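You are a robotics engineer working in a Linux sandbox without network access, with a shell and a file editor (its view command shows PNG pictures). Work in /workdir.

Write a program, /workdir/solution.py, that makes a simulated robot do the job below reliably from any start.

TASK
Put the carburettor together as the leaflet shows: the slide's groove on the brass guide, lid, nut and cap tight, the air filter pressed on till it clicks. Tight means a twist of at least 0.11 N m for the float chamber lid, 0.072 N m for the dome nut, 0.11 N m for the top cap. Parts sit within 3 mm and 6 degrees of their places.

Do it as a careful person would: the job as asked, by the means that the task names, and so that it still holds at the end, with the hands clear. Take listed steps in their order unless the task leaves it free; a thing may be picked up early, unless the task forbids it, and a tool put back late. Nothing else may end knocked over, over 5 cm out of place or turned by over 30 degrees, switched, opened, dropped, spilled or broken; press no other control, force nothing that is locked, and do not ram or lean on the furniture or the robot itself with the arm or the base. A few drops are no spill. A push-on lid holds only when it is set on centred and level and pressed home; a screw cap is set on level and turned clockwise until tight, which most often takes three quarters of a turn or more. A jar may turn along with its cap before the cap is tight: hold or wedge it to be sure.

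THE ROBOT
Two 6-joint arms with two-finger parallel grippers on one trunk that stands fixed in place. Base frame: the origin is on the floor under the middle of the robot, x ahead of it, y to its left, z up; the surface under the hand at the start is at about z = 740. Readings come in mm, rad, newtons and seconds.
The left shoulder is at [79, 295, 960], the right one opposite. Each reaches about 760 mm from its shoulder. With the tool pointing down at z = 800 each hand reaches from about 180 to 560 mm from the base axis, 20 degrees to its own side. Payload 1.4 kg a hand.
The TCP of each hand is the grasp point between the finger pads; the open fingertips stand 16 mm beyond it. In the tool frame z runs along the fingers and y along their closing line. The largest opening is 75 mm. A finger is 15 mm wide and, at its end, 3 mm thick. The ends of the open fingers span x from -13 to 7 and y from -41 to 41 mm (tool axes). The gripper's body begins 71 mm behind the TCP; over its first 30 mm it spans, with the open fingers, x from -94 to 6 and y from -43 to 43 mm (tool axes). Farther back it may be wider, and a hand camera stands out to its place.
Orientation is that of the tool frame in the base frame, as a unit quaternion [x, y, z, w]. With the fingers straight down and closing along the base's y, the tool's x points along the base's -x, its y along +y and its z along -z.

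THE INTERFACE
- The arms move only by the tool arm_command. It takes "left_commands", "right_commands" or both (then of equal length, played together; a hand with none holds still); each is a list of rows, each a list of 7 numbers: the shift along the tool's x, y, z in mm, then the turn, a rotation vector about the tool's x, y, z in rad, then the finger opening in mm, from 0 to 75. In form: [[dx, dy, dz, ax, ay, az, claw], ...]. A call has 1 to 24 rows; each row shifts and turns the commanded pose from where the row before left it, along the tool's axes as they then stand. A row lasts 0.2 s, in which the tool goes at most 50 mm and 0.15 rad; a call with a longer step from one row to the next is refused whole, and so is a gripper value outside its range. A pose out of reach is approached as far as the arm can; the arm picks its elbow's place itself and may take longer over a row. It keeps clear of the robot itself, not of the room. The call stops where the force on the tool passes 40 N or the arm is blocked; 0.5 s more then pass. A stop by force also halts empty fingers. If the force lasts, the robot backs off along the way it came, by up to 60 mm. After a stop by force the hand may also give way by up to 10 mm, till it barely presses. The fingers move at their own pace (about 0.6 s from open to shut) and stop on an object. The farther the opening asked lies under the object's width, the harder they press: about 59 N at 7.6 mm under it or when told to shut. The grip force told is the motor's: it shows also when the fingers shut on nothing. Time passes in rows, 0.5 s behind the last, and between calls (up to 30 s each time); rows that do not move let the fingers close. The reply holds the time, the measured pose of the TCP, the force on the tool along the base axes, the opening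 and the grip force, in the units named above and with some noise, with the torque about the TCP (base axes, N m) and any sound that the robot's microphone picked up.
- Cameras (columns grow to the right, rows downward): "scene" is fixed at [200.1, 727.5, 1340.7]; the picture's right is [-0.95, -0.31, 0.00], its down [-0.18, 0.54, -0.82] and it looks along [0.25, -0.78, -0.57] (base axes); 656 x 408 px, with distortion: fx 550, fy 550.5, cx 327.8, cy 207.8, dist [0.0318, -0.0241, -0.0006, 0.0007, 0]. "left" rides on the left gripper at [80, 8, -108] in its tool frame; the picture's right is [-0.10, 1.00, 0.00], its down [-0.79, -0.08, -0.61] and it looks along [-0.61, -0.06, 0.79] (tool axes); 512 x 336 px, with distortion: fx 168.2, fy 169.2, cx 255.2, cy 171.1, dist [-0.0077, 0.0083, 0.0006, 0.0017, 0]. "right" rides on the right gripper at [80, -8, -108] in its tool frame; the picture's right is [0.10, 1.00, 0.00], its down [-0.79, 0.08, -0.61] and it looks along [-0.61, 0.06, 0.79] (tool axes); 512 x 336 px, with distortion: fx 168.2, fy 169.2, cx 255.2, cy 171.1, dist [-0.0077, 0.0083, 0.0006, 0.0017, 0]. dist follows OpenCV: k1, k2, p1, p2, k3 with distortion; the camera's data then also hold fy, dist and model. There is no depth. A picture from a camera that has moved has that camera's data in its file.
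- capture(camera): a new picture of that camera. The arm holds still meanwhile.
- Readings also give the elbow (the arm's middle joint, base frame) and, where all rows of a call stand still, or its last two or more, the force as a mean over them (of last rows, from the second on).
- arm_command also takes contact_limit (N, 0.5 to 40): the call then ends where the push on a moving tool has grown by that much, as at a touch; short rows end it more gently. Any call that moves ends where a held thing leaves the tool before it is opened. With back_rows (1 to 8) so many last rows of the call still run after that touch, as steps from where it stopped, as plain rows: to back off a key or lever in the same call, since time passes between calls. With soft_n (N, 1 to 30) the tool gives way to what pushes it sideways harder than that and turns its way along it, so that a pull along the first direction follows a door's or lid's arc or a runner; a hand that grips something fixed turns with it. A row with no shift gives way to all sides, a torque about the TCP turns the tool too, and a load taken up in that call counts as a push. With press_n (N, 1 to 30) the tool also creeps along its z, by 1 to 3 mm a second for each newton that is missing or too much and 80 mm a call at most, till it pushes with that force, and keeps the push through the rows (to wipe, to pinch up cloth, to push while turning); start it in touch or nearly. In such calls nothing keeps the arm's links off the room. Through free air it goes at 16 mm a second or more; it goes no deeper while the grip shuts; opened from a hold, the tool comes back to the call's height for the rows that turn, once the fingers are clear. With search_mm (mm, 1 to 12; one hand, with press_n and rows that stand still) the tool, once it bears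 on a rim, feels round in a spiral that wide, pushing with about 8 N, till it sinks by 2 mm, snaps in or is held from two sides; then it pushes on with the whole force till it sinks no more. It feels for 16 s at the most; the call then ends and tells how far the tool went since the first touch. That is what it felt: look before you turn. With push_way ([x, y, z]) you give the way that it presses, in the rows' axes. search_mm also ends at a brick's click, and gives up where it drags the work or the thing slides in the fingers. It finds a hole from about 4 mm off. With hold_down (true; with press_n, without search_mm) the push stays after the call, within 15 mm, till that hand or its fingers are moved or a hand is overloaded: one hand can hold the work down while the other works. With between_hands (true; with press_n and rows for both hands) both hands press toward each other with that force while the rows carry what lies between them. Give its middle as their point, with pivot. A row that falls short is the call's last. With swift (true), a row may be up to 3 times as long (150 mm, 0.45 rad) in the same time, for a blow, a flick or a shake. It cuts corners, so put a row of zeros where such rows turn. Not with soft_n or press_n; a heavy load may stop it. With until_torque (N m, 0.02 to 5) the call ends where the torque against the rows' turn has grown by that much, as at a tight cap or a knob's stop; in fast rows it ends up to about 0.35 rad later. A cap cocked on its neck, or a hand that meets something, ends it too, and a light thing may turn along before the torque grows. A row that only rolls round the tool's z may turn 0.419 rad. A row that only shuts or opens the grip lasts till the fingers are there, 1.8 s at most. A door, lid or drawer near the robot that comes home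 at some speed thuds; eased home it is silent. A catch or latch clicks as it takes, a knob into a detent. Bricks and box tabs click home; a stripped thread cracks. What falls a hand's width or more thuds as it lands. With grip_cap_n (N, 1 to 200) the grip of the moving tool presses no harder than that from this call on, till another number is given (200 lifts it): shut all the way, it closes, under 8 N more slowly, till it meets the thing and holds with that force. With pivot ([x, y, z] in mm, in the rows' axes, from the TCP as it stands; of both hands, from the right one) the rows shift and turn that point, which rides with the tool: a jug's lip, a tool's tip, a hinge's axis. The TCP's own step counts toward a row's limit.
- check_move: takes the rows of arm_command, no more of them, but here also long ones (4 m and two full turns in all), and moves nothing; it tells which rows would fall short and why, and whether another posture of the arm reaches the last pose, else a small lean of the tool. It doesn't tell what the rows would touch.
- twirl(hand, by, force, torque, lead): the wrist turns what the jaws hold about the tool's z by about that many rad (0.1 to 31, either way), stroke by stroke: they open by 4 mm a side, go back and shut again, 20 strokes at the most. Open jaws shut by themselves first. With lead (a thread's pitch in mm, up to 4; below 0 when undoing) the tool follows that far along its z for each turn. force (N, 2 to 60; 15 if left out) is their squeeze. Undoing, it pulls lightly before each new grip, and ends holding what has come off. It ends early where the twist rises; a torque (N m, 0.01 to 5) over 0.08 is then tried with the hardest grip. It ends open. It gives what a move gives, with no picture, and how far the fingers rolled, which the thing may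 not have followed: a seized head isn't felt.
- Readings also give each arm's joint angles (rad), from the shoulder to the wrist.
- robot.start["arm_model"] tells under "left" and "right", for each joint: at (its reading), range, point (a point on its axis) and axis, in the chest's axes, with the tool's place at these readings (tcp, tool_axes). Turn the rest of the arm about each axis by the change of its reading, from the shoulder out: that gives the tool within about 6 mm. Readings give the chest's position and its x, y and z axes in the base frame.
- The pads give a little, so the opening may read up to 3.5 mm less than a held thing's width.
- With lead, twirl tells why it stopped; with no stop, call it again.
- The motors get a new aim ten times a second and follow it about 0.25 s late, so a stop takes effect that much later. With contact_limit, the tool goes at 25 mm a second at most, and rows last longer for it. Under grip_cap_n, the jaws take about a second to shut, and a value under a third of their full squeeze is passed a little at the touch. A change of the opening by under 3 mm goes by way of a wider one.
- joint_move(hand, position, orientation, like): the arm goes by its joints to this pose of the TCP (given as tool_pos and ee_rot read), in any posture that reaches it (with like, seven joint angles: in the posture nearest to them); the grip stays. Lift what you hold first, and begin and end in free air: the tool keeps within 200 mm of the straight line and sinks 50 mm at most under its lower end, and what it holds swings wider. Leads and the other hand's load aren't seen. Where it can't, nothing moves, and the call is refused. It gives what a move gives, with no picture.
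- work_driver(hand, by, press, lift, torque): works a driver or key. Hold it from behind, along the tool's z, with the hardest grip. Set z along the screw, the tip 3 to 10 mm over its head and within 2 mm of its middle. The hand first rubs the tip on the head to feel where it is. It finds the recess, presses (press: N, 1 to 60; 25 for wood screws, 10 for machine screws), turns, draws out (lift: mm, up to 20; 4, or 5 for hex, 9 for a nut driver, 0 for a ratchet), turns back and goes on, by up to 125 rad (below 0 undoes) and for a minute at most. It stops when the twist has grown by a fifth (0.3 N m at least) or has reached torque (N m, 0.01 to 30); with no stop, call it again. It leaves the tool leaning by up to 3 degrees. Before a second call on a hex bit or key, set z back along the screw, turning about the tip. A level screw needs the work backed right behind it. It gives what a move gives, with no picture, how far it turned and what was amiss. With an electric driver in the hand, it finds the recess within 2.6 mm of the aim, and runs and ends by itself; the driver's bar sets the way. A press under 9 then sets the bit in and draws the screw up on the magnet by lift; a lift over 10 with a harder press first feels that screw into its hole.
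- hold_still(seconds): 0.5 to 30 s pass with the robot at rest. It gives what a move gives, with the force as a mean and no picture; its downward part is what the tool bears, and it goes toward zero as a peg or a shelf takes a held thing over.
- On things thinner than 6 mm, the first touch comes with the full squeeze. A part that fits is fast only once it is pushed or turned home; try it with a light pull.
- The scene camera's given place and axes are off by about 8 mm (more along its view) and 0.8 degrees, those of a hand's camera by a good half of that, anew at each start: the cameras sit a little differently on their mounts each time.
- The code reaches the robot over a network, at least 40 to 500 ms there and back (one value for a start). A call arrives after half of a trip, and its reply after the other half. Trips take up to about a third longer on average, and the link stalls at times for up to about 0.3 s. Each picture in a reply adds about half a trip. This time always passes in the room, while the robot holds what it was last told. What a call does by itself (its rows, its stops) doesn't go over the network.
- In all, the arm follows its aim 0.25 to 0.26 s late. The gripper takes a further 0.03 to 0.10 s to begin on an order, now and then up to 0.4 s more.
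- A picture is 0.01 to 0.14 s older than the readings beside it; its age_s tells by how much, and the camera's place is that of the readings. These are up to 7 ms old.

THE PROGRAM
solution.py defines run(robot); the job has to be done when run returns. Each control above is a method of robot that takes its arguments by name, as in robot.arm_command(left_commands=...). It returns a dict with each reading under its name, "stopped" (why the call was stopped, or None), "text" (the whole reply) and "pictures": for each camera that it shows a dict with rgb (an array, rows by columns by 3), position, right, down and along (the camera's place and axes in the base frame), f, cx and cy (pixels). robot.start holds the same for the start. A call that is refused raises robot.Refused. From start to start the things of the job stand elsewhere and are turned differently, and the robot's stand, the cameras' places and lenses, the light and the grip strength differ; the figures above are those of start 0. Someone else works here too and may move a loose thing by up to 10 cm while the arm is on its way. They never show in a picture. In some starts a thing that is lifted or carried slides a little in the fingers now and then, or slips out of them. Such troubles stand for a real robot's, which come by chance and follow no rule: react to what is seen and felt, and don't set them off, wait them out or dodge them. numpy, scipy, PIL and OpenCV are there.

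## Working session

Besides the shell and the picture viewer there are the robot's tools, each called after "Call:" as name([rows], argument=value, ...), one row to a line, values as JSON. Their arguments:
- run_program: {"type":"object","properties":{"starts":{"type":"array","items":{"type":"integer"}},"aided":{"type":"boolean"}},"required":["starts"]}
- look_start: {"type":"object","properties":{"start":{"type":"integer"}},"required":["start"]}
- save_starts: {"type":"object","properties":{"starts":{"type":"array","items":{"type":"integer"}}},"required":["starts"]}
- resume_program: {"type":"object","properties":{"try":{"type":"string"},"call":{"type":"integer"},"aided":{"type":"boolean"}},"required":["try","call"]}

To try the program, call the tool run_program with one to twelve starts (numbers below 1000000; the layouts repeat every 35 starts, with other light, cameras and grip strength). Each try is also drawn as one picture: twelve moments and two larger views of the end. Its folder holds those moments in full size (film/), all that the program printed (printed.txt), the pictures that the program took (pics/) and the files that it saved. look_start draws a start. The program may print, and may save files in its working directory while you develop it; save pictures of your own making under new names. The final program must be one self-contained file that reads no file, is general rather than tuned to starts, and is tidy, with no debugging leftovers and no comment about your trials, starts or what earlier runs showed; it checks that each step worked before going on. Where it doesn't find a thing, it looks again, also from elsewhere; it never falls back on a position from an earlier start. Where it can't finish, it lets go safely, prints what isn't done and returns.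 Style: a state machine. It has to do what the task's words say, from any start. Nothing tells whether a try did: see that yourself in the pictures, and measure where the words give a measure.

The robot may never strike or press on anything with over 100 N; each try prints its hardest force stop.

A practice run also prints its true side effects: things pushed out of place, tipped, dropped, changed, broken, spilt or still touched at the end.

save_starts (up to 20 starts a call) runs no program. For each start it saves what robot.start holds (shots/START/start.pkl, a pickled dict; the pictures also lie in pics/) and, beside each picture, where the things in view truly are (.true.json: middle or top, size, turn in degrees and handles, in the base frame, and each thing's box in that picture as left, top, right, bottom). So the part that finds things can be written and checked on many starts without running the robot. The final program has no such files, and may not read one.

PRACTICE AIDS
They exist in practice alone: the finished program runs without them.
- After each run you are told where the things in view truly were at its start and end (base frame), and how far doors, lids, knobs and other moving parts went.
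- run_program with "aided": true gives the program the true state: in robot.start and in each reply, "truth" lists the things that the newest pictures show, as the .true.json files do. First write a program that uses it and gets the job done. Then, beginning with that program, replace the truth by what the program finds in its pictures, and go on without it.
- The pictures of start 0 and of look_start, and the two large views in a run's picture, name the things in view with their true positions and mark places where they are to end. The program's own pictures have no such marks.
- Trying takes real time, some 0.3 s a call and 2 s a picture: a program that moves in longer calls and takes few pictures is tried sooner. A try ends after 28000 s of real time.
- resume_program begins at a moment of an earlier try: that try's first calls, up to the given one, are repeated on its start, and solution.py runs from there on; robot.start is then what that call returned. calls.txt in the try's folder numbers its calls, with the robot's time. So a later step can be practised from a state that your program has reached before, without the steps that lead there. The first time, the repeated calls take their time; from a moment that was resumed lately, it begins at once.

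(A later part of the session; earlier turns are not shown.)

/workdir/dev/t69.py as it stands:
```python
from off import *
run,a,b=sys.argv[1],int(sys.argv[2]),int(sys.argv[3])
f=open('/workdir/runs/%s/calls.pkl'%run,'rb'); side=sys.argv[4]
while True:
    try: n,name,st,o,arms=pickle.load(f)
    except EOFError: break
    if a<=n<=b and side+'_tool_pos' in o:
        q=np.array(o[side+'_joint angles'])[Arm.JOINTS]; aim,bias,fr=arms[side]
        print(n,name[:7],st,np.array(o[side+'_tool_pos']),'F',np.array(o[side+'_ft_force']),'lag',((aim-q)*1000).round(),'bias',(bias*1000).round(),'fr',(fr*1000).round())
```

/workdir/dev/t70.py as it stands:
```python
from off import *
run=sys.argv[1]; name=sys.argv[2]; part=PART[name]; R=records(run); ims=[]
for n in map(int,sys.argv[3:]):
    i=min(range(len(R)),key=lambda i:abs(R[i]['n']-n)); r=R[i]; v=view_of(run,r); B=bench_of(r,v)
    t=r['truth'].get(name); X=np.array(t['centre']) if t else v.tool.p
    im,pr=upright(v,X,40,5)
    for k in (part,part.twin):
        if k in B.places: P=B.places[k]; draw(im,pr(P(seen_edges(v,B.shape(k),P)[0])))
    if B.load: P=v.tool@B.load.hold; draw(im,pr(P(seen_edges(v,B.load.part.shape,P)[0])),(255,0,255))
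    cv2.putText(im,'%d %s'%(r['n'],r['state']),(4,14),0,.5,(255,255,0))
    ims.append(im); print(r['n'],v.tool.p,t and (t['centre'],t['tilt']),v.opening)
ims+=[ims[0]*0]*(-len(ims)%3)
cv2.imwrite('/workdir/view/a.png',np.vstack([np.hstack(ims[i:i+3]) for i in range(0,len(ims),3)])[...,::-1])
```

```bash
cd /workdir; grep -v groove runs/042_start229/log.txt | cut -c1-200 | head -60
```

```text
   0     0 SURVEY float
  34   100    search body [408.9 -88.3] 0.53 0.39
  34   100    search filter [ 323.3 -118.6] 0.71 0.61
  34   100    search union [278.9 -37.7] 0.69 0.45
  34   100    search lid [ 436.2 -210.7] 0.57 0.28
  34   100    search cap [307.3  27.8] 0.59 0.39
  34   100    search float [181.6 -20.8] 0.48 0.29
  34   100    search toppled float [182.7 -21.2] 0.24 0.16
  34   100    search nut [ 184.6 -128.2] 0.34 0.25
  34   100    search toppled nut [ 183.2 -129.1] 0.25 0.20
  34   100    search nut [ 184.6 -128.2] 0.33 0.24
  34   100    search toppled nut [ 183.1 -129.1] 0.27 0.21
  34   100    search slide [421.9  60.8] 0.51 0.40
  34   100    search spring [ 244.  -134.2] 0.57 0.37
  34   100    12 views [('body', 'vs(-5.9 -1.6 0.0 y-0)'), ('filter', 'vs(-6.7 -1.6 0.0)'), ('union', 'vs(-6.4 -0.6 0.4 y1)'), ('lid', 'vs(-6.8 -1.7 0.0)'), ('cap', 'vs(-6.7 -1.2 0.5)'), ('float', 'vs
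  34   100 CHOOSE float
  34   100    errand float right lean 20 (array([360., -20.]), 0)
  34   100 FETCH float
  37   138    sight float [ 2.6 -1.1  0. ] 0.32 vs(-3.8 -1.9 0.0)
  37   138    search float [184.3 -21.8] 0.33 0.24
  37   138    search toppled float [181.1 -22.2] 0.34 0.23
  37   138    search float [183.8 -22.2] 0.35 0.27
  37   138    search toppled float [181.2 -22.5] 0.29 0.20
  39   142    sight float [-1.9  1.5  0. ] 0.14 vs(-5.6 -0.4 0.0)
  39   142    search float [183.  -22.6] 0.16 0.06
  39   142    search toppled float [188.8 -16.8] 0.23 0.12
  39   142    search float [182.3 -20.6] 0.15 0.06
  39   142    search toppled float [187.4 -24.8] 0.26 0.07
  39   142 TROUBLE FETCH the float is not where it was
  39   142 RECOVER float
  43   149 CHOOSE float
  43   149 SURVEY float
  79   261    search body [408.8 -88.4] 0.56 0.43
  79   261    search filter [ 323.3 -118.8] 0.69 0.58
  79   261    search union [278.8 -37.4] 0.63 0.36
  79   261    search lid [ 436.2 -210.7] 0.51 0.32
  79   261    search cap [307.4  27.9] 0.60 0.45
  79   261    search float [181.7 -20.8] 0.41 0.25
  79   261    search toppled float [182.2 -20.8] 0.23 0.16
  79   261    search nut [ 184.7 -128. ] 0.33 0.23
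  79   261    search toppled nut [ 183.9 -127.9] 0.24 0.18
  79   261    search nut [ 184.6 -128. ] 0.38 0.26
  79   261    search toppled nut [ 184.3 -128.1] 0.22 0.16
  79   261    search slide [422.1  60.9] 0.42 0.27
  79   261    search toppled slide [ 190.  -269.5] 0.27 0.13
  79   261    search spring [ 244.  -134.2] 0.50 0.24
  79   261    12 views [('body', 'vs(-5.9 -1.6 0.0 y0)'), ('filter', 'vs(-6.7 -1.8 0.0)'), ('union', 'vs(-6.6 -0.2 0.4 y2)'), ('lid', 'vs(-6.8 -1.7 0.0)'), ('cap', 'vs(-6.6 -1.1 0.5)'), ('float', 'vs(
  79   261 CHOOSE float
  79   261    errand float right lean 20 (array([360., -20.]), 0)
  79   261 FETCH float
  82   287    sight float [-0.  -0.2  0. ] 0.34 vs(-6.3 -1.0 0.0)
  82   287    search float [182.5 -21.6] 0.35 0.29
  82   287    search toppled float [180.7 -21.1] 0.38 0.24
  82   287    search float [183.7 -21.9] 0.43 0.34
  82   287    search toppled float [180.7 -21. ] 0.38 0.24
  84   291    sight float [ 1.6 -1.   0. ] 0.11 vs(-4.7 -2.0 0.0)
  84   291    search float [183.3 -22. ] 0.11 0.01
  84   291    search toppled float [188.2 -16.2] 0.17 0.01
  84   291    search float None 0.00 0.00
  84   291    search toppled float None 0.00 0.00
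```

```bash
cd /workdir/dev; python t70.py 042_start222 nut 510 519 524 551 559 590 653 716 600; cp /workdir/view/a.png /workdir/view/b.png; python t70.py 042_start229 float 37 39 82 84 88 90
```

```text
510 [268.55  -2.26 767.74] ([264.0, 3.0, 748.0], 0) 39.1
519 [267.36   0.34 796.69] ([262.0, 4.0, 784.0], 0) 13.2
524 [449.62 139.85 852.97] ([444.0, 142.0, 838.0], 2) 13.0
551 [449.31 144.66 841.29] ([443.0, 147.0, 826.0], 1) 13.2
559 [450.71 141.9  848.09] ([445.0, 144.0, 833.0], 2) 13.2
590 [450.62 143.96 841.9 ] ([295.0, 185.0, 747.0], 90) 28.0
651 [309.44 -40.71 867.76] ([295.0, 185.0, 747.0], 90) 75.0
714 [364.92   8.43 862.98] ([295.0, 185.0, 747.0], 90) 75.0
607 [454.17 141.8  866.24] ([295.0, 185.0, 747.0], 90) 28.0
37 [188.34 -21.25 808.64] ([188.0, -20.0, 758.0], 0) 50.9
39 [185.7  -25.94 772.4 ] ([188.0, -20.0, 758.0], 0) 50.9
82 [188.49 -22.09 807.1 ] ([188.0, -20.0, 758.0], 0) 50.9
84 [182.82 -24.32 770.17] ([188.0, -20.0, 758.0], 0) 50.9
84 [182.82 -24.32 770.17] ([188.0, -20.0, 758.0], 0) 50.9
94 [269.29 102.36 878.82] ([188.0, -20.0, 758.0], 0) 74.9
```

View /workdir/view/b.png

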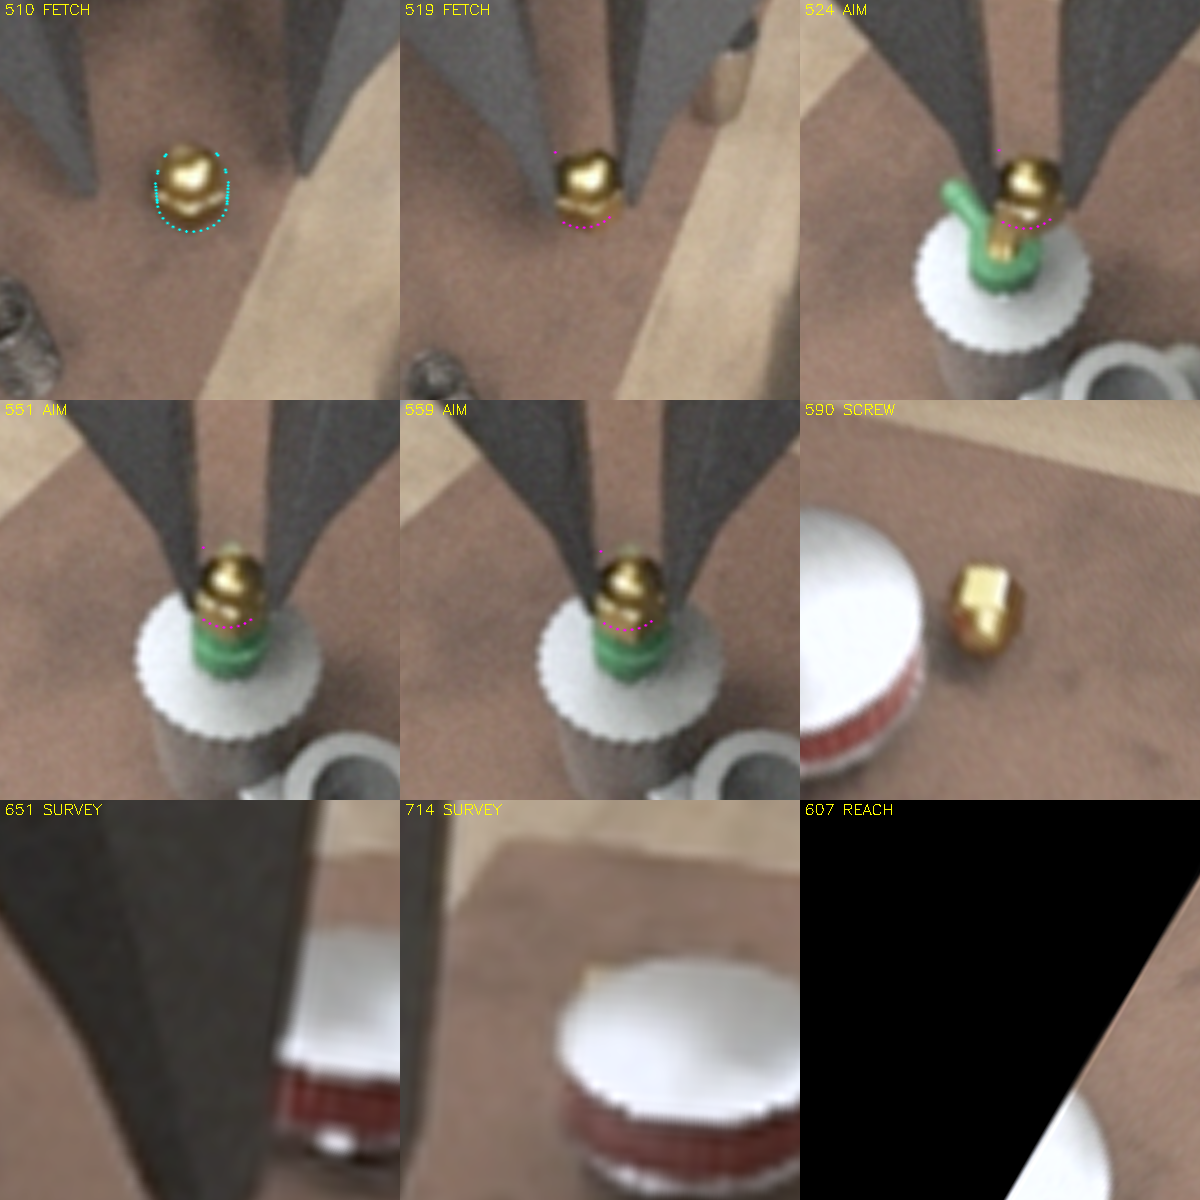

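View /workdir/view/a.png

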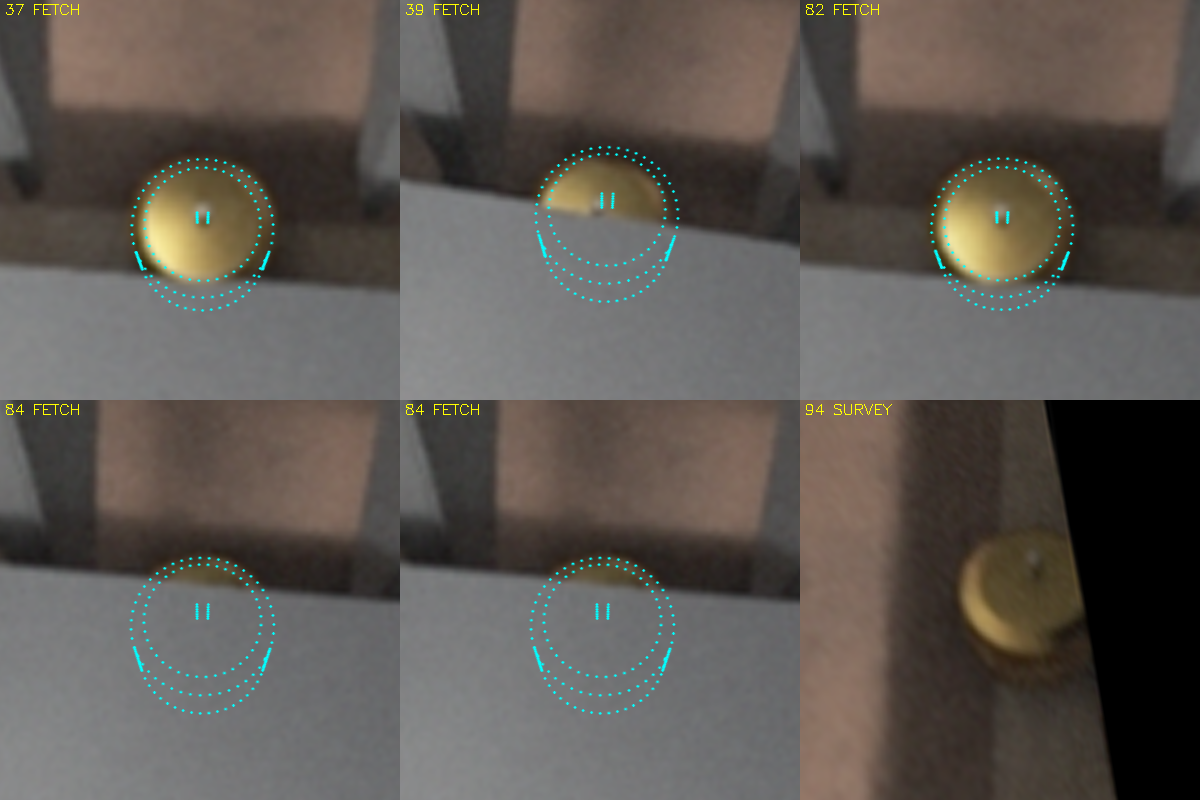

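```bash
cd /workdir; awk '$1>=519 && $1<=600' runs/042_start222/log.txt | grep -v edged | cut -c1-170; cd dev; python t69.py 042_start222 546 591 left | cut -c1-170
```

```text
 519   899    load nut [0. 0. 0.] 0.06 vs(5.5 -4.0 -0.1) 
 519   899 CARRY nut
 522   908    load nut [0. 0. 0.] 0.00 vs(6.1 -2.1 2.2) 
 522   908    sight body [-0.  -0.2  0.1] 0.48 vs(5.6 -2.8 0.0 y0)
 522   908 AIM nut
 524   910    load nut [0. 0. 0.] 0.00 vs(6.3 -2.0 2.2 TILT2) 
 524   910    sight body [-0.2 -0.  -0.2] 0.45 vs(5.4 -2.9 0.0 y0)
 524   910    aim [ 1.8  3.9 13. ]
 532   921    sight body [ 0.   0.2 -0.1] 0.45 vs(5.5 -2.7 0.0 y-0)
 532   921    aim [-0.7  1.4  5.3]
 539   930    sight body [ 0.2 -0.2  0.2] 0.48 vs(5.6 -2.9 0.0 y0)
 539   930    aim [-0.8  2.5  7.3]
 539   930 INSERT nut
 544   940    entered [-2.1  1.4  0.8]
 548   945    inserted [-2.7  1.3  1.1] vs(6.1 -2.0 2.2)
 549   947 AIM nut
 551   948    load nut [0. 0. 0.] 0.02 vs(6.8 -1.8 2.5) 
 551   948    sight body [ 2.3 -1.   1.7] 0.43 vs(5.4 -2.5 0.0 y-0)
 551   948    aim [-2.5 -0.1  1.4]
 559   959    sight body [ 7.4 -3.5  4.2] 0.28 vs(8.5 -1.1 -8.0 y1 TILT2)
 559   959    search body [437.6  97.5] 0.28 0.18
 559   959    search body None 0.00 0.00
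 559   959 INSERT nut
 564   972    entered [ 0.3 -4.4  1.9]
 564   972    inserted [ 0.3 -4.4  1.9] vs(6.0 -1.0 3.0)
 565   974 AIM nut
 567   975    load nut [0. 0. 0.] 0.00 vs(6.3 -1.4 1.9 TILT2) 
 567   975    sight body [-2.7  1.5 -0.7] 0.45 vs(6.0 -2.7 0.0 y0)
 567   975    aim [-2.4  1.5  3.8]
 571   980    sight body [-0.1 -0.2 -0.1] 0.47 vs(6.0 -2.9 0.0 y0)
 571   980    aim [1.3 2.5 9.5]
 577   988    sight body [-0.1  0.3 -0.1] 0.49 vs(5.9 -2.6 0.0 y0)
 577   988    aim [0.4 2.1 8.7]
 577   988 INSERT nut
 582   998    entered [ 1.2 -0.4  1.8]
 586  1003    inserted [1.1 0.1 1.9] vs(5.9 -1.0 2.0 TILT2)
 586  1003 SCREW nut
 589  1011    [arm_command] {'heard': 'thud'}
 590  1011    sight body [ 0.3  0.2 -0.4] 0.43 vs(6.3 -2.5 0.0 y-0)
 590  1011    stroke -119 along -0 turned 119 proud 6.8 share 0.19 op 13.0 tip 86.6 lag -22 0.05 TRUE(nut 295,185 z-4 y-79 t90)
 590  1011 REGRIP nut
 600  1029    grip miss [ 1.1 -0.9 -0.6] opening 0.0
 600  1029 TROUBLE REGRIP the fingers shut to 0 mm on the nut
 600  1029 RECOVER nut
546 arm_com INSERT [443.8 149.7 839.9] F [ 3.3 -1.4  7.5] lag [  3.  23.  38. -50.   4.   7.] bias [ -0. -15.   9.  -6.  -2.   0.] fr [10. 31. 18. 27. 18. 13.]
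547 arm_com INSERT [443.7 149.4 839.8] F [ 3.3 -0.5  9.9] lag [  3.  26.  43. -56.   4.   6.] bias [ -0. -15.   9.  -6.  -2.   0.] fr [10. 31. 18. 27. 18. 13.]
549 arm_com INSERT [442.5 151.  841.7] F [ 1.3 -0.4 -6. ] lag [  3. -51. -16.  27.   1.   7.] bias [ -0. -15.   9.  -6.  -2.   0.] fr [10. 31. 18. 27. 18. 13.]
550 arm_com AIM [444.7 151.3 841. ] F [12.6 -4.5 -3.7] lag [ -9. -66.  26. -23. -40. -12.] bias [ -0. -15.   9.  -6.  -2.   0.] fr [10. 31. 18. 27. 18. 13.]
552 arm_com AIM [444.6 151.3 841.3] F [ 9.4 -4.1 -4.1] lag [ -7. -66.  26. -23. -36. -12.] bias [ -1. -20.   8.  -3.  -4.   1.] fr [11. 36. 18. 25. 23. 13.]
553 arm_com AIM [445.5 151.3 842.4] F [12.5 -3.7 -4.3] lag [ -6. -68.  24. -21. -32.  14.] bias [ -1. -20.   8.  -3.  -4.   1.] fr [11. 36. 18. 25. 23. 13.]
554 arm_com AIM [446.1 150.5 847.3] F [13.7 -4.5 -3.1] lag [ -6. -64.  21. -21. -37.  12.] bias [ -1. -24.   8.  -3.  -5.   1.] fr [11. 41. 18. 25. 25. 13.]
555 arm_com AIM [445.4 149.7 847.3] F [ 8.9 -3.1 -4.5] lag [ -6. -61.  15. -19. -38.   9.] bias [ -1. -24.   8.  -3.  -7.   1.] fr [11. 41. 18. 25. 28. 13.]
556 arm_com AIM [446.2 148.6 847.4] F [ 8.3 -3.1 -3.7] lag [ -6. -61.  15. -19. -36.  13.] bias [ -1. -24.   8.  -3.  -8.  -0.] fr [11. 41. 18. 25. 30. 12.]
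557 arm_com AIM [446.1 149.  847.3] F [ 8.4 -3.3 -3.5] lag [ -6. -61.  14. -18. -35. -11.] bias [ -1. -24.   8.  -3.  -8.   0.] fr [11. 41. 18. 25. 30. 12.]
558 arm_com AIM [446.3 148.4 847.5] F [ 6.3 -2.6 -4.1] lag [ -6. -61.  15. -18. -33.  20.] bias [ -1. -24.   8.  -3.  -8.   0.] fr [11. 41. 18. 25. 30. 12.]
560 arm_com INSERT [443.8 148.8 840.4] F [-4.5  1.   1.9] lag [ -4.  21.  12. -18. -29.  15.] bias [ -1. -24.   8.  -3.  -8.   1.] fr [11. 41. 18. 25. 30. 14.]
561 arm_com INSERT [443.7 148.6 840.3] F [-3.3  0.5  3.3] lag [ -4.  25.  12. -18. -28.  14.] bias [ -1. -24.   8.  -3.  -8.   1.] fr [11. 41. 18. 25. 30. 14.]
562 arm_com INSERT [443.5 147.8 840.1] F [-6.   3.   2.5] lag [ -4.  29.  12. -18. -22.  14.] bias [ -1. -24.   8.  -3.  -8.   1.] fr [11. 41. 18. 25. 30. 14.]
563 arm_com INSERT [443.6 147.7 840. ] F [-6.8  2.2  4.4] lag [ -4.  32.  12. -18. -21.  12.] bias [ -1. -24.   8.  -3.  -8.   1.] fr [11. 41. 18. 25. 30. 14.]
564 arm_com INSERT [443.6 147.7 839.9] F [-6.4  2.2  5.5] lag [ -2.  37.  12. -18. -21.  12.] bias [ -1. -24.   8.  -3.  -8.   1.] fr [11. 41. 18. 25. 30. 14.]
565 arm_com INSERT [441.5 148.5 843.5] F [ 1.5 -0.2 -8. ] lag [ -2. -64. -19.  24. -21.  10.] bias [ -1. -24.   8.  -3.  -8.   1.] fr [11. 41. 18. 25. 30. 14.]
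566 arm_com AIM [445.8 148.1 842.9] F [-11.1   5.   -1.5] lag [  6.  10. -23.  20.  -2.   9.] bias [ -1. -24.   8.  -3.  -8.   1.] fr [11. 41. 18. 25. 30. 14.]
568 arm_com AIM [450.2 140.6 860.7] F [-0.4  1.3 -4.5] lag [  6. -48.  -7.  16. -20. -13.] bias [ -1. -26.   2.  -3. -10.   0.] fr [11. 40. 20. 25. 25. 12.]
569 arm_com AIM [445.6 144.3 852.3] F [-10.6   2.8  -1. ] lag [  6.  17.  -2.   9.  14. -13.] bias [ -1. -21.   2.  -3.  -8.   0.] fr [11. 34. 20. 25. 22. 13.]
570 arm_com AIM [446.2 144.8 848.9] F [-12.3   5.1  -0.5] lag [ 4. 12.  2.  7. 10. 12.] bias [ -1. -20.   2.  -6.  -7.   0.] fr [11. 36. 20. 22. 23. 13.]
572 arm_com AIM [446.7 144.8 849.4] F [-8.   2.3 -0.4] lag [  4.  12.   4.   7.  10. -14.] bias [ -1. -20.   2.  -6.  -8.   0.] fr [11. 36. 20. 22. 22. 12.]
573 arm_com AIM [446.8 144.2 849. ] F [-8.3  3.2 -1. ] lag [ 4. 12.  4.  6. 10. 13.] bias [ -1. -20.   2.  -6.  -8.  -0.] fr [11. 36. 20. 22. 22. 13.]
574 arm_com AIM [445.8 140.3 849.9] F [-6.9  2.8 -0.9] lag [  4.  12.   4.   7. -16.  11.] bias [ -1. -20.   2.  -6.  -8.  -0.] fr [11. 36. 20. 22. 22. 13.]
575 arm_com AIM [447.1 144.  848. ] F [-11.8   3.3   0.2] lag [ 4.  9.  5.  6. 14.  8.] bias [ -1. -20.   2.  -6.  -6.  -0.] fr [11. 36. 20. 22. 18. 13.]
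576 arm_com AIM [446.5 145.7 848. ] F [-5.1  2.3  0.1] lag [  4.   9.   4.   7.  11. -10.] bias [ -1. -20.   2.  -6.  -5.  -0.] fr [11. 36. 20. 22. 20. 13.]
578 arm_com INSERT [444.3 146.3 841.6] F [-6.4  2.9  2.1] lag [ 4. 18.  5.  6.  9. -9.] bias [ -1. -20.   2.  -6.  -5.   0.] fr [11. 36. 20. 22. 20. 12.]
579 arm_com INSERT [444.3 146.4 841.7] F [-8.8  3.1  2.4] lag [ 4. 22.  7.  4. 11. -7.] bias [ -1. -20.   2.  -6.  -5.   0.] fr [11. 36. 20. 22. 20. 12.]
580 arm_com INSERT [444.5 146.1 841.5] F [-4.6  1.7  3.5] lag [ 4. 28.  5.  7. 11. -7.] bias [ -1. -20.   2.  -6.  -5.   0.] fr [11. 36. 20. 22. 20. 12.]
581 arm_com INSERT [444.3 146.1 841.5] F [-5.7  2.3  3.9] lag [ 4. 32.  5.  6.  9. -7.] bias [ -1. -20.   2.  -6.  -5.   0.] fr [11. 36. 20. 22. 20. 12.]
582 arm_com INSERT [444.4 146.1 841.5] F [-8.4  3.2  3.2] lag [ 4. 34.  7.  4.  9. -7.] bias [ -1. -20.   2.  -6.  -5.   0.] fr [11. 36. 20. 22. 20. 12.]
583 arm_com INSERT [445.1 145.9 841. ] F [-0.1  0.   5.2] lag [  4.  18.  28. -38.  11.  -7.] bias [ -1. -20.   2.  -6.  -5.   0.] fr [11. 36. 20. 22. 20. 12.]
584 arm_com INSERT [445.  145.7 841. ] F [3.8 0.  6.9] lag [  2.  21.  32. -44.  11.  -7.] bias [ -1. -20.   2.  -6.  -5.   0.] fr [11. 36. 20. 22. 20. 12.]
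585 arm_com INSERT [445.  145.6 840.8] F [ 4.5 -1.3  8.9] lag [  2.  26.  37. -52.  11.  -7.] bias [ -1. -20.   2.  -6.  -5.   0.] fr [11. 36. 20. 22. 20. 12.]
587 arm_com SCREW [448.2 149.3 840.8] F [ 8.6 -2.6  9.1] lag [ 10.  14.  49. -48. -55. -22.] bias [ -1. -20.   2.  -6.  -5.   0.] fr [11. 36. 20. 22. 20. 12.]
588 arm_com SCREW [449.4 150.8 841.4] F [ 1.6 -1.3 -1. ] lag [ -2. -22.   3.  -5.  -6.   4.] bias [ -1. -20.   2.  -6.  -5.   0.] fr [11. 36. 20. 22. 20. 12.]
589 arm_com SCREW [449.4 150.6 841.6] F [ 2.1  0.1 -1.4] lag [ -2. -22.   3.  -5.  -6.   4.] bias [ -1. -20.   2.  -6.  -5.   0.] fr [11. 36. 20. 22. 20. 12.]
591 arm_com REGRIP [444.7 147.9 844.5] F [ 7.9 -3.2 -1.6] lag [ -8. -41.  16. -30. -15.  21.] bias [ -1. -20.   2.  -6.  -5.   0.] fr [11. 36. 20. 22. 20. 12.]
```

```bash
cd /workdir; cat dev/src/60_plan.py
```

```text
# ---------------------------------------------------------------- planning

PAD = np.array([0, 0, 10.0])                 # where the pads bear, in the tool frame
YAWS = np.arange(24) * 15 * DEG
LEANS = np.array([0, 20, -20, 35, 50]) * DEG     # leaning reaches farther; the filter is held at the last
LEAN_COSTS = np.array([0, 0.4, 0.7, 0.9, 1.6])
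SPOUT_COSTS = np.tile([0, 0.5] + [np.inf] * 9 + [0.5], 2)     # by yaw: the fingers keep off the union's spout
LYING_COSTS = np.tile([0] + [np.inf] * 11, 2)                 # and they take a toppled part across its axis
SPARE = 24.0                                 # how much wider than a part the fingers come down
STROKE_SPARE = 14.0                          # how much wider they go back between two strokes
OWN_SIDE = 215.0                             # how far a hand may cross the middle: the other arm is parked there
PUSH_GAP = 20.0                              # between the filter's seat and the place from which it is aimed

# The body's footprint as discs (x, y, radius), and the hand that holds it by the engine end of its tube.
FOOTPRINT = np.array([(0, 0, 25), (CHAMBER, 0, 22), (0, 22, 18), (0, -22, 18)])
BRACE = Pose([0, 23.7, 28], tool_axes(-90 * DEG, 40 * DEG)) @ Pose(-PAD)
BRACE_OPENING, BRACE_RUN = 42.0, 55.0


def grasps(height, lean):
    """Poses of the tool for each of YAWS, in the frame of a part that is gripped at a height."""
    R = tool_axes(YAWS, lean)
    return Pose(UP * max(height, 2 + 6 * np.cos(lean) + 7 * abs(np.sin(lean))) - R @ PAD, R)


PUSH_GRASP = grasps(FILTER.grip, LEANS[-1])[0]


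@dataclass
class Station:
    """A pose of a tool, and the height over it from which the arm may swing away."""
    arm: Arm
    pose: Pose
    hover: float


@dataclass
class Stroke:
    """Where a hand starts to turn a part, in the frame of that part's seat, and how far it can go."""
    arm: Arm
    grasp: Pose
    span: float
    hover: float


@dataclass
class Errand:
    """A part, where it is gripped, and the place on the mat that it goes to (None: onto the body)."""
    part: Part
    grasp: Station
    spot: Pose = None


class Planner:
    """Chooses arms, grasps and spots for one part. Costs are tables by arm, lean and yaw.

    without: a thing that is thought away; reserved: points over which the mat is to stay free."""

    def __init__(self, bench, part, without=None, reserved=np.zeros((0, 3))):
        self.bench, self.part, self.reserved = bench, part, reserved
        self.relief, self.bare = bench.relief(part, without), Relief(bench.ground, [])
        self.width, self.grip = bench.handle(part)
        self.grasps = [grasps(self.grip, lean) for lean in LEANS]
        self.yaw_costs = SPOUT_COSTS if part is UNION else LYING_COSTS if part.righted else 0

    def space(self, *but):
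        """How far each cell of the mat lies from its edge and from the things on it."""
        free = (self.bench.relief(*but).widened[Relief.TIGHT] < TABLE + 1) & self.bench.mat
        free[Plan.cells(self.reserved)] = False
        return Plan.inside(free)

    def rate(self, arm, tools, opening, carried=None, least_hover=None):
        """The cost of each pose of the tool and the hover that it needs; carried is the load's skin there."""
        costs, hovers = arm.effort(tools), np.zeros(len(tools.p))
        live = np.flatnonzero(np.isfinite(costs))
        points = tools[live](hand_skin(opening))
        tight, fair, wide = (self.relief.gap(points, margin) < 0 for margin in Relief.MARGINS)
        astray = (points[..., 1] * np.sign(arm.base[1])).min(1) < -OWN_SIDE
        off_stand = arm.stand_gap(arm.postures(tools[live]), opening) - self.bench.stand_margin
        costs[live] += np.where(tight | astray | (off_stand < 0), np.inf,
                                0.8 * fair + 0.3 * wide + 0.1 * np.maximum(20 - off_stand, 0))
        if least_hover is not None:
            hovers[live] = np.maximum(self.relief.hover(points), max(least_hover, self.relief.hover(carried)))
            costs = costs + arm.effort(tools.raised(hovers)) / 2
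        return costs, hovers

    def standings(self, arm, place, holds):
        """Rates holding the part at a place on the bench; nothing should hide it there from the hand's camera."""
        tools, foot = place @ holds, place.p + self.grip / 3 * UP
        costs, hovers = self.rate(arm, tools, min(self.width + SPARE, 75), place(self.bench.shape(self.part).skin), 45)
        sight_lines = foot + np.linspace(0.15, 0.8, 20)[:, None] * (tools([arm.mount.p]) - foot)
        return costs + 6 * (self.relief.gap(sight_lines, Relief.TIGHT) < 0), hovers

    def spans(self, arm, body, holds):
        """The cost of starting a clockwise stroke at each yaw, and the stroke's greatest length."""
        tools = body @ self.part.seat @ holds
        costs = self.rate(arm, tools, self.width + STROKE_SPARE)[0]
        for yaw in np.flatnonzero(np.isfinite(costs)):      # pressing takes the aim far down, toward the stand
            q = arm.postures(tools[yaw])
            if arm.stand_gap((q + arm.strain(q, -UP * self.part.press))[None], self.width)[0] < 15:
                costs[yaw] = np.inf
        stretch = np.cumsum([np.roll(costs, back) for back in range(9)], 0)
        steps = np.maximum(np.isfinite(stretch).sum(0) - 1, 0)
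        mean = stretch[steps, np.arange(len(costs))] / (steps + 1)
        return np.where(steps >= 3, mean + 0.15 * (8 - steps), np.inf), steps * YAWS[1]

    def fittings(self, arm, body, holds):
        """Rates holding the part as deep in the body as the hand takes it."""
        part = self.part
        foot = body @ part.at_height(part.mouth - part.depth)
        costs, hovers = self.rate(arm, foot @ holds, self.width + STROKE_SPARE, foot(part.shape.skin), part.depth + 25)
        return costs + (self.spans(arm, body, holds)[0] if part.thread else 0), hovers

    def table(self, rating, *arguments):
        """Costs and hovers of a rating for both arms and all grasps."""
        rated = np.array([[rating(arm, *arguments, holds) for holds in self.grasps] for arm in self.bench.arms])
        return rated[:, :, 0] + LEAN_COSTS[:, None] + self.yaw_costs, rated[:, :, 1]

    def fit_costs(self, body):
        """What fitting costs with each grasp; a toppled part needs one that leaves room to swing it up."""
        costs = np.full((2, len(LEANS), len(YAWS)), np.inf)
        if self.part.righted:
            costs[:, LEANS.argmin(), 0] = costs[:, LEANS.argmax(), len(YAWS) // 2] = 0
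        elif self.part is FILTER:
            costs[:, -1] = [[self.push_cost(arm, body)] for arm in self.bench.arms]
        else:
            leans = 1 if self.part.thread else 2
            costs[:, :leans] = self.table(self.fittings, body)[0][:, :leans]
        return costs

    # -- where the body has to stand

    def push_efforts(self, arm, bodies):
        other, waiting = self.bench.other(arm), bodies @ FILTER.seat @ PUSH_GRASP.raised(PUSH_GAP)
        return (arm.effort(bodies @ FILTER.seat @ PUSH_GRASP) + arm.effort(waiting.raised(40))
                + other.effort(bodies @ BRACE) + other.effort(bodies @ BRACE @ Pose([0, 0, -BRACE_RUN])))

    def push_cost(self, arm, body):
        """The cost of pushing the filter on with one arm while the other holds the body."""
        other, effort = self.bench.other(arm), self.push_efforts(arm, body)
        if np.isinf(effort):
            return np.inf
        pushing, bracing = body @ FILTER.seat @ PUSH_GRASP, body @ BRACE
        gap = gap_between(arm, arm.postures(pushing), other, other.postures(bracing))
        points = np.vstack([pushing(hand_skin(75)), bracing(hand_skin(BRACE_OPENING))])
        off_stand = min(hand.stand_gap(hand.postures(pose[None]), 75)[0] for hand, pose in
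                        ((arm, pushing @ Pose([0, 0, -50])), (other, bracing @ Pose([0, 0, -BRACE_RUN]))))
        clear = self.bare.gap(points, Relief.WIDE) > 0 and off_stand > self.bench.stand_margin + 10
        return effort + 0.02 * max(35 - gap, 0) if clear and gap > -5 else np.inf

    def work_efforts(self, step, bodies):
        """How awkward this step and the next ones are with the body at each of the places."""
        if step is FILTER:
            return np.min([self.push_efforts(arm, bodies) for arm in self.bench.arms], 0)
        efforts = []
        for arm in self.bench.arms:
            outward = np.arctan2(*(bodies.p - arm.base).T[1::-1])
            tools = [Pose(bodies([[x, 0, 150]])[:, 0], tool_axes(outward)) for x in (0, CHAMBER)]
            if step in (FLOAT, LID):
                tools += [bodies @ LID.seat @ grasps(LID.grip + 40, 0)[yaw] for yaw in (9, 15)]
            efforts.append(sum(arm.effort(tool) for tool in tools))
        return np.min(efforts, 0) + 0.2 * np.minimum(np.max(efforts, 0), 5)

    def room_for(self, step, bodies, space):
        """How far the body stays from other things, also when it turns along at the end of the next thread."""
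        screwed = [part for part in STEPS[STEPS.index(step):] if part.thread][:1]
        discs = [FOOTPRINT * [1, 1, 0]]
        for part in screwed:
            discs += [part.seat.p + (discs[0] - part.seat.p) @ about_z(angle * DEG) for angle in (25, 50)]
        return (space[Plan.cells(bodies(np.vstack(discs)))] - np.tile(FOOTPRINT[:, 2], len(discs))).min(-1)

    def work_cost(self, body):
        costs = self.fit_costs(body)
        return (costs if self.part is FILTER else costs[:, 0]).min() - self.bench.leeway

    def workable(self):
        """Whether the part can be fitted with the body where it stands."""
        body = self.bench.places[BODY]
        roomy = not self.part.thread or self.room_for(self.part, body, self.space(BODY, self.part)) > 0
        return roomy and self.work_cost(body) < 3.5

    # -- errands

    def picks(self):
        place = self.bench.places[self.part]
        costs, hovers = self.table(self.standings, place)
        own = Relief(self.bench.ground, [(self.bench.shape(self.part), place)])
        for lean, holds in enumerate(self.grasps):
            costs[:, lean, own.gap((place @ holds)(hand_skin(self.width + 20)), Relief.TIGHT) < 0] = np.inf
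        return costs, hovers

    def chained(self, costs, then):
        """The cost of each grasp with what follows it; a round part may be turned at will in between."""
        return costs + (then if self.part.keyed else then.min(2, keepdims=True))

    def station(self, place, costs, hovers):
        """The cheapest grasp of the part at a place."""
        arm, lean, yaw = best = np.unravel_index(costs.argmin(), costs.shape)
        return Station(self.bench.arms[arm], place @ self.grasps[lean][yaw], hovers[best])

    def errand(self, costs, hovers, spot=None):
        return Errand(self.part, self.station(self.bench.places[self.part], costs, hovers), spot)

    def free_spots(self):
        """Places on the mat with room for the part, the handiest first."""
        spots = np.array([(x, y, TABLE) for x in range(240, 560, 20) for y in range(-200, 201, 20)], float)
        spots = spots[self.space(self.part)[Plan.cells(spots)] > self.bench.shape(self.part).radius + 14]
        return [Pose(spot) for spot in sorted(spots, key=lambda spot: np.hypot(spot[0] - 370, 0.7 * spot[1]))]

    def part_errand(self, aside=False):
        """Takes the part to the body, or first to a spot from which that can be done, or only aside."""
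        picks, hovers = self.picks()
        fits = np.zeros(picks.shape) if aside else self.fit_costs(self.bench.places[BODY])
        direct = self.chained(picks, fits) + (np.inf if aside else 0)
        options = [(direct.min() - 3, direct, None)] if np.isfinite(direct.min()) else []
        for spot in self.free_spots() if direct.min() > 4 and np.isfinite(picks.min()) else []:
            there, best = self.table(self.standings, spot)[0], (np.inf, None, None)
            for steps, yaw in enumerate(YAWS if self.part.keyed else [0.0]):
                turned = np.roll(there, -steps, 2)
                first = self.chained(picks, turned)
                total = first.min() + self.chained(turned, fits).min()
                best = min(best, (total, first, spot @ Pose(R=about_z(yaw))), key=lambda option: option[0])
            options += [best] if np.isfinite(best[0]) else []
            if len(options) >= 10:
                break
        if not options:
            return None
        _, costs, spot = min(options, key=lambda option: option[0])
        return self.errand(costs, hovers, spot)

    def body_errand(self, step):
        """Takes the body to where a step can be done, or at least nearer to the middle."""
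        picks, hovers = self.picks()
        picks[:, -1] += 5
        centres = np.array([(x, y, TABLE) for x in range(290, 500, 10) for y in range(-180, 181, 10)], float)
        bodies = turned_places(centres, YAWS)
        room = self.room_for(step, bodies, self.space(BODY))
        bodies, room = bodies[room > 5], room[room > 5]
        carry = np.min([picks[i, lean, yaw] + arm.effort(bodies @ self.grasps[lean][yaw].raised(45))
                        for i, arm in enumerate(self.bench.arms) for lean, yaw in np.argwhere(np.isfinite(picks[i]))]
                       + [np.full(len(room), np.inf)], 0)
        off_middle = np.hypot(bodies.p[:, 0] - 390, bodies.p[:, 1]) / 100
        efforts, worker = self.work_efforts(step, bodies), Planner(self.bench, step, without=BODY)
        ranks = np.minimum(efforts, 20 + 5 * off_middle) + 0.3 * off_middle + carry / 3 + 2 / room
        for index in np.argsort(ranks)[:np.isfinite(ranks).sum()]:
            body = bodies[index]
            if efforts[index] < 20 and worker.work_cost(body) > 3:
                continue
            costs = self.chained(picks, self.table(self.standings, body)[0])
            if np.isfinite(costs.min()):
                return self.errand(costs, hovers, body)
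        return None

    def clearing_errand(self):
        """Takes away a thing that keeps the hands from the part."""
        places = self.bench.places
        for other in sorted(places, key=lambda other: length(places[other].p - places[self.part].p))[1:]:
            costs, hovers = Planner(self.bench, self.part, without=other).picks()
            if np.isfinite(costs.min()):
                hand = self.station(places[self.part], costs, hovers).pose(hand_skin(75))
                planner = Planner(self.bench, other, reserved=hand[hand[:, 2] < TABLE + 110])
                step = self.part.twin if self.part.righted else self.part
                errand = planner.body_errand(step) if other is BODY else planner.part_errand(aside=True)
                if errand:
                    return errand
        return None

    def next_errand(self):
        """The errand that brings the part nearer to its seat."""
        if self.part.righted or self.workable():
            errand = self.part_errand() or self.clearing_errand()
        else:
            errand = Planner(self.bench, BODY).body_errand(self.part)
        if not errand:
            raise Trouble(f"no arm can bring the {self.part.name} and the body together")
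        return errand

    def stroke(self, arm=None):
        """The best way to turn the part on its thread, or the way from where an arm's hand is."""
        body = self.bench.places[BODY]
        costs, hovers = self.table(self.fittings, body)
        index, yaw = np.unravel_index(costs[:, 0].argmin(), costs[:, 0].shape)
        if arm:
            index = self.bench.arms.index(arm)
            yaw = round((arm.pose.yaw + np.pi - body.yaw) / YAWS[1]) % len(YAWS)
        arm = self.bench.arms[index]
        span = self.spans(arm, body, self.grasps[0])[1][yaw]
        return Stroke(arm, self.grasps[0][yaw], max(span, 2 * YAWS[1]), hovers[index, 0, yaw])

    def regrasp(self):
        """The station for gripping the part where it sits on the body."""
        place = self.bench.places[BODY] @ self.bench.fitted[self.part]
        costs, hovers = self.table(self.standings, place)
        costs[:, 2:] = np.inf
        return self.station(place, costs, hovers) if np.isfinite(costs.min()) else None

    def viewpoint(self, used):
        """The station from which a hand's camera best faces the part's front, but not by a used heading."""
        place = self.bench.places[self.part]
        tools = place @ grasps(self.part.shape.height + 25, 0) @ Pose([40, 0, 0])
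        tools = tools.raised(np.maximum(self.relief.hover(tools(hand_skin(75))), 0))
        costs = np.array([self.rate(arm, tools, 75)[0] for arm in self.bench.arms]) + 2 * np.cos(YAWS)
        for station in used:
            costs[:, tools.R[:, :, 0] @ station.pose.R[:, 0] > 0.8] = np.inf
        arm, yaw = best = np.unravel_index(costs.argmin(), costs.shape)
        return Station(self.bench.arms[arm], tools[yaw], 0) if np.isfinite(costs[best]) else None

    # -- with the part in a hand

    def delivery(self, load, spot=None, any_turn=False):
        """The station that puts a held part on a spot or into the body, or None."""
        holds = turned_by(load.hold.inverse(), YAWS, np.zeros(3))
        if spot is None:
            place = self.bench.places[BODY] @ self.part.at_height(self.part.mouth - self.part.depth)
            costs, hovers = self.fittings(load.arm, self.bench.places[BODY], holds.raised(3))
        else:
            place = spot
            costs, hovers = self.standings(load.arm, spot, holds.raised(6))
            if self.relief.gap(spot.raised(3)(self.bench.shape(self.part).skin), Relief.TIGHT) < 0:
                return None
        best = 0 if self.part.keyed and not any_turn else costs.argmin()
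        return Station(load.arm, place @ holds[best], hovers[best]) if np.isfinite(costs[best]) else None
```

```bash
cd /workdir; awk '$1>=644' runs/042_start119/log.txt | grep -v "search\|groove" | cut -c1-230; cd dev; python t69.py 042_start119 344 373 left | cut -c1-170
```

```text
 644  1340    12 views [('body', 'vs(-2.8 -0.4 0.0 y-0)'), ('filter', 'vs(-2.5 -1.6 0.0)'), ('cap', 'vs(-1.5 1.5 0.5)'), ('slide', 'vs(-1.6 -0.6 -0.5 y-2)'), ('spring', 'vs(-2.7 -0.8 0.0)'), ('toppled nut', 'vs(-4 0 tilt 90 yaw 16
 644  1340 CHOOSE nut
 644  1340    errand toppled nut right lean 20 (array([ 360., -100.]), 0)
 644  1340 FETCH nut
 647  1362    sight toppled nut [0.1 0.5 5.7] 0.61 vs(-4 1 tilt 90 yaw 163 mine 76)
 649  1365    sight toppled nut [ 1.4 -0.9 -9.7] 0.38 vs(-3 0 tilt 90 yaw 163 mine 66)
 650  1368 CHOOSE nut
 650  1368    errand toppled nut right lean 20 (array([ 360., -100.]), 0)
 650  1368 FETCH nut
 652  1371    sight toppled nut [-1.2  0.2  1.8] 0.57 vs(-4 0 tilt 90 yaw 163 mine 68)
 654  1374    sight toppled nut [ -1.3  -0.9 -10.3] 0.33 vs(-5 -1 tilt 90 yaw 163 mine 58)
 655  1377 CHOOSE nut
 655  1377    errand toppled nut left lean 20 (array([380., -80.]), 180)
 655  1377 FETCH nut
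 660  1399    sight toppled nut [ 0.9  1.2 18. ] 0.61 vs(-4 1 tilt 90 yaw 163 mine 76)
 660  1399 CHOOSE nut
 660  1399    errand toppled nut right lean 20 (array([ 360., -100.]), 0)
 660  1399 FETCH nut
 665  1421    sight toppled nut [ 0.9  0.1 -4.1] 0.53 vs(-4 1 tilt 90 yaw 163 mine 72)
 667  1424    sight toppled nut [-0.7 -1.4  2.5] 0.44 vs(-4 -1 tilt 90 yaw 163 mine 74)
 670  1430    grip miss [0.  0.1 0.6] opening 15.0
 674  1434    load toppled nut [-0.1  0.3  0.1] 0.35 vs(-3 -1 tilt 90 yaw 164 mine 72) 
 674  1434 SET_DOWN nut
 676  1440    load toppled nut [-0.2  0.2  0.2] 0.34 vs(-4 -0 tilt 90 yaw 91 mine 0) 
 682  1452    stood [ 360.  -101.2  739.1]
 686  1457    sight toppled nut [ 2.1 -0.9 -6.3] 0.47 vs(-3 -2 tilt 90 yaw 91 mine -7)
 686  1457 CHOOSE nut
 686  1457    errand toppled nut right lean 20 None
 686  1457 FETCH nut
 689  1466    sight toppled nut [-2.   0.6 -0.4] 0.34 vs(-5 -2 tilt 90 yaw 91 mine -7)
 689  1466 CHOOSE nut
 689  1466    errand toppled nut left lean 50 None
 689  1466 FETCH nut
 695  1490    sight toppled nut [-5.4  2.8  2.4] 0.62 vs(-11 -1 tilt 90 yaw 91 mine 179)
 697  1494    sight toppled nut [2.1 0.6 0.5] 0.52 vs(-9 -0 tilt 90 yaw 91 mine -179)
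 702  1502    grip miss [-0.3  1.  -0.5] opening 15.0
 705  1506 SET_DOWN nut
 705  1506 TROUBLE SET_DOWN the left arm finds no free way
 705  1506 RECOVER nut
 708  1514 SET_DOWN nut
 708  1514 TROUBLE SET_DOWN the left arm finds no free way
 708  1514 RECOVER nut
 709  1518    [arm_command] {'left hand out of reach, approached as far as the arm can': "row 3 (row 3: the arm would meet the robot's body; short by 4.0 mm and 0.0 rad)"}
 711  1520 TROUBLE RECOVER the arm stopped: row 3 (row 3: the arm would meet the robot's body; short by 4.0 mm and 0.0 rad)
 711  1520 RECOVER nut
 712  1521    [arm_command] {'left hand out of reach, approached as far as the arm can': "row 2 (row 2: the arm would meet the robot's body; short by 5.0 mm and 0.0 rad)"}
 714  1523 TROUBLE RECOVER the arm stopped: row 2 (row 2: the arm would meet the robot's body; short by 5.0 mm and 0.0 rad)
 714  1523 RECOVER nut
 715  1524    [arm_command] {'left hand out of reach, approached as far as the arm can': "row 2 (row 2: the arm would meet the robot's body; short by 6.0 mm and 0.0 rad)"}
 717  1525 TROUBLE RECOVER the arm stopped: row 2 (row 2: the arm would meet the robot's body; short by 6.0 mm and 0.0 rad)
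 717  1525 FINISH nut
 724  1546    aim lost [ 34.   65.2 -33.3   4.6  15.9  15.9]
344 arm_com SCREW [500.1 148.  804.9] F [-8.9  4.1 12.1] lag [  5.  95.   7. -24.  23. -30.] bias [-4.  0. -6. -0.  0. -3.] fr [12. 36.  9. 14. 22. 18.]
345 arm_com SCREW [500.8 148.3 807.3] F [-7.7  2.   0.3] lag [-5.  1. -4. -3.  0. -1.] bias [-4.  0. -6. -0.  0. -3.] fr [12. 36.  9. 14. 22. 18.]
346 arm_com SCREW [500.9 148.5 807.4] F [-6.3  2.4  0. ] lag [-5.  1. -2. -3.  0.  1.] bias [-4.  0. -6. -0.  0. -3.] fr [12. 36.  9. 14. 22. 18.]
348 arm_com REGRIP [503.7 151.1 809.1] F [13.4 -3.6 -1.4] lag [ -9. -34.   5. -14.   0.  19.] bias [-4.  0. -6. -0.  0. -3.] fr [12. 36.  9. 14. 22. 18.]
349 arm_com REGRIP [502.9 147.5 811. ] F [13.4 -4.7 -2. ] lag [ -9. -27.  -4.  -7. -17.  12.] bias [-3.  0. -5. -1.  0. -2.] fr [12. 36. 10. 14. 22. 19.]
350 arm_com REGRIP [502.9 151.4 809.1] F [13.  -3.2 -1. ] lag [ -9. -27.  -9.  -4.  16.  12.] bias [-3.  0. -5. -1.  0. -2.] fr [12. 36. 10. 14. 22. 19.]
351 arm_com REGRIP [499.6 149.8 806.6] F [ 8.3 -2.5  0.4] lag [ -3.   1. -14.   0.   1.  -2.] bias [-3.  0. -5. -1. -0. -2.] fr [12. 36. 10. 14. 21. 19.]
352 arm_com REGRIP [499.8 149.4 806.5] F [ 7.3 -1.9  0.4] lag [ -5.   1. -16.   2.   1.  -2.] bias [-3.  0. -5. -1. -0. -2.] fr [12. 36. 10. 14. 21. 19.]
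353 arm_com SCREW [499.7 149.7 805. ] F [10.3 -1.4  6. ] lag [  37.  334. -160.   -6.  128. -696.] bias [-3.  0. -5. -1. -0. -2.] fr [12. 36. 10. 14. 21. 19.]
354 joint_m SCREW [500.  149.9 806.2] F [-0.3 -0.5  0.5] lag [  2.   2.  -2.  -2.   5. -14.] bias [-3.  0. -5. -1. -0. -2.] fr [12. 36. 10. 14. 21. 19.]
355 joint_m SCREW [499.8 149.6 806.3] F [-2.4  0.9  0.8] lag [  2.   2.  -2.  -2.   5. -12.] bias [-3.  0. -5. -1. -0. -2.] fr [12. 36. 10. 14. 21. 19.]
356 arm_com RECOVER [500.  151.1 806.3] F [-10.6   2.    0. ] lag [-4. -1. -3. -1. -2. -2.] bias [-3.  0. -5. -1. -0. -2.] fr [12. 36. 10. 14. 21. 19.]
357 arm_com RECOVER [500.8 151.3 806.7] F [ 2.2 -1.5 -0.5] lag [-4.  1. -3. -0. -2. -4.] bias [-3.  0. -5. -1. -0. -2.] fr [12. 36. 10. 14. 21. 19.]
358 arm_com RECOVER [499.3 151.6 824.7] F [ 0.4  0.  -4.1] lag [ -2. -41. -22.  20.  -2.  -2.] bias [-3.  0. -5. -1. -0. -2.] fr [12. 36. 10. 14. 21. 19.]
359 arm_com RECOVER [499.3 151.6 825. ] F [-0.2  0.2 -4.3] lag [ -2. -39. -22.  18.  -2.  -2.] bias [-3. -2. -9.  1. -0. -2.] fr [12. 38. 11. 16. 21. 19.]
360 arm_com RECOVER [499.7 151.7 825.5] F [ 0.9 -0.9 -3.6] lag [ -2. -39. -22.  18.  -2.  -2.] bias [-3. -2. -9.  1. -0. -2.] fr [12. 38. 11. 16. 21. 19.]
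361 arm_com REACH [508.2 146.9 855.5] F [13.5 -3.2 -1.1] lag [ -4. -45.  23.  15. -16.  14.] bias [-3. -2. -9.  1. -0. -2.] fr [12. 38. 11. 16. 21. 19.]
363 arm_com REACH [502.  156.8 807.4] F [ 1.6 -0.2  3.2] lag [ -6.  23.  25. -23.  18.  19.] bias [-3. -4. -1.  1.  0. -2.] fr [12. 41. 13. 16. 20. 18.]
365 arm_com REGRIP [500.  155.3 804.7] F [ 0.3 -0.2  3.1] lag [ -6.  23.  11. -15. -16.  14.] bias [-3. -7.  5. -2.  0. -2.] fr [10. 36. 15. 18. 20. 19.]
366 arm_com REGRIP [498.8 151.2 803.2] F [2.3 0.5 1.9] lag [ 6. 23.  8. -9. 20. 20.] bias [-3. -7.  5. -2.  0. -2.] fr [10. 36. 15. 18. 20. 19.]
367 arm_com REGRIP [502.2 147.1 816.1] F [ 7.1 -0.4 -2.6] lag [  6. -41.  10. -11. -19.  15.] bias [-2. -7.  5. -2.  1. -1.] fr [11. 36. 15. 18. 21. 20.]
368 arm_com REGRIP [500.4 150.8 807.1] F [-2.4  0.3  3. ] lag [ 6. 29.  8. -9. 16. 20.] bias [-2. -7.  5. -2.  0. -1.] fr [11. 36. 15. 18. 22. 20.]
369 arm_com REGRIP [501.3 152.6 807.8] F [ 0.2 -0.4 -0.7] lag [ 0. -6.  5. -3. -1. -1.] bias [-2. -7.  5. -2. -0. -1.] fr [11. 37. 15. 18. 21. 20.]
370 arm_com REGRIP [501.  152.9 807.9] F [-1.1 -0.1  0.3] lag [ 0. -6.  5. -5. -1. -0.] bias [-2. -7.  5. -2. -0. -1.] fr [11. 37. 15. 18. 21. 20.]
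371 arm_com SCREW [501.3 152.3 806.9] F [ 9.1 -2.1  5.8] lag [  40.  373. -238.   22.  135. -937.] bias [-2. -7.  5. -2. -0. -1.] fr [11. 37. 15. 18. 21. 20.]
372 joint_m SCREW [501.2 151.7 807.6] F [-0.5 -0.5  2. ] lag [ 0.  1.  1. -2.  3. -3.] bias [-2. -7.  5. -2. -0. -1.] fr [11. 37. 15. 18. 21. 20.]
373 joint_m SCREW [501.2 151.6 807.7] F [-0.8  0.  -0.1] lag [ 0.  1.  1. -2.  3. -3.] bias [-2. -7.  5. -2. -0. -1.] fr [11. 37. 15. 18. 21. 20.]
```

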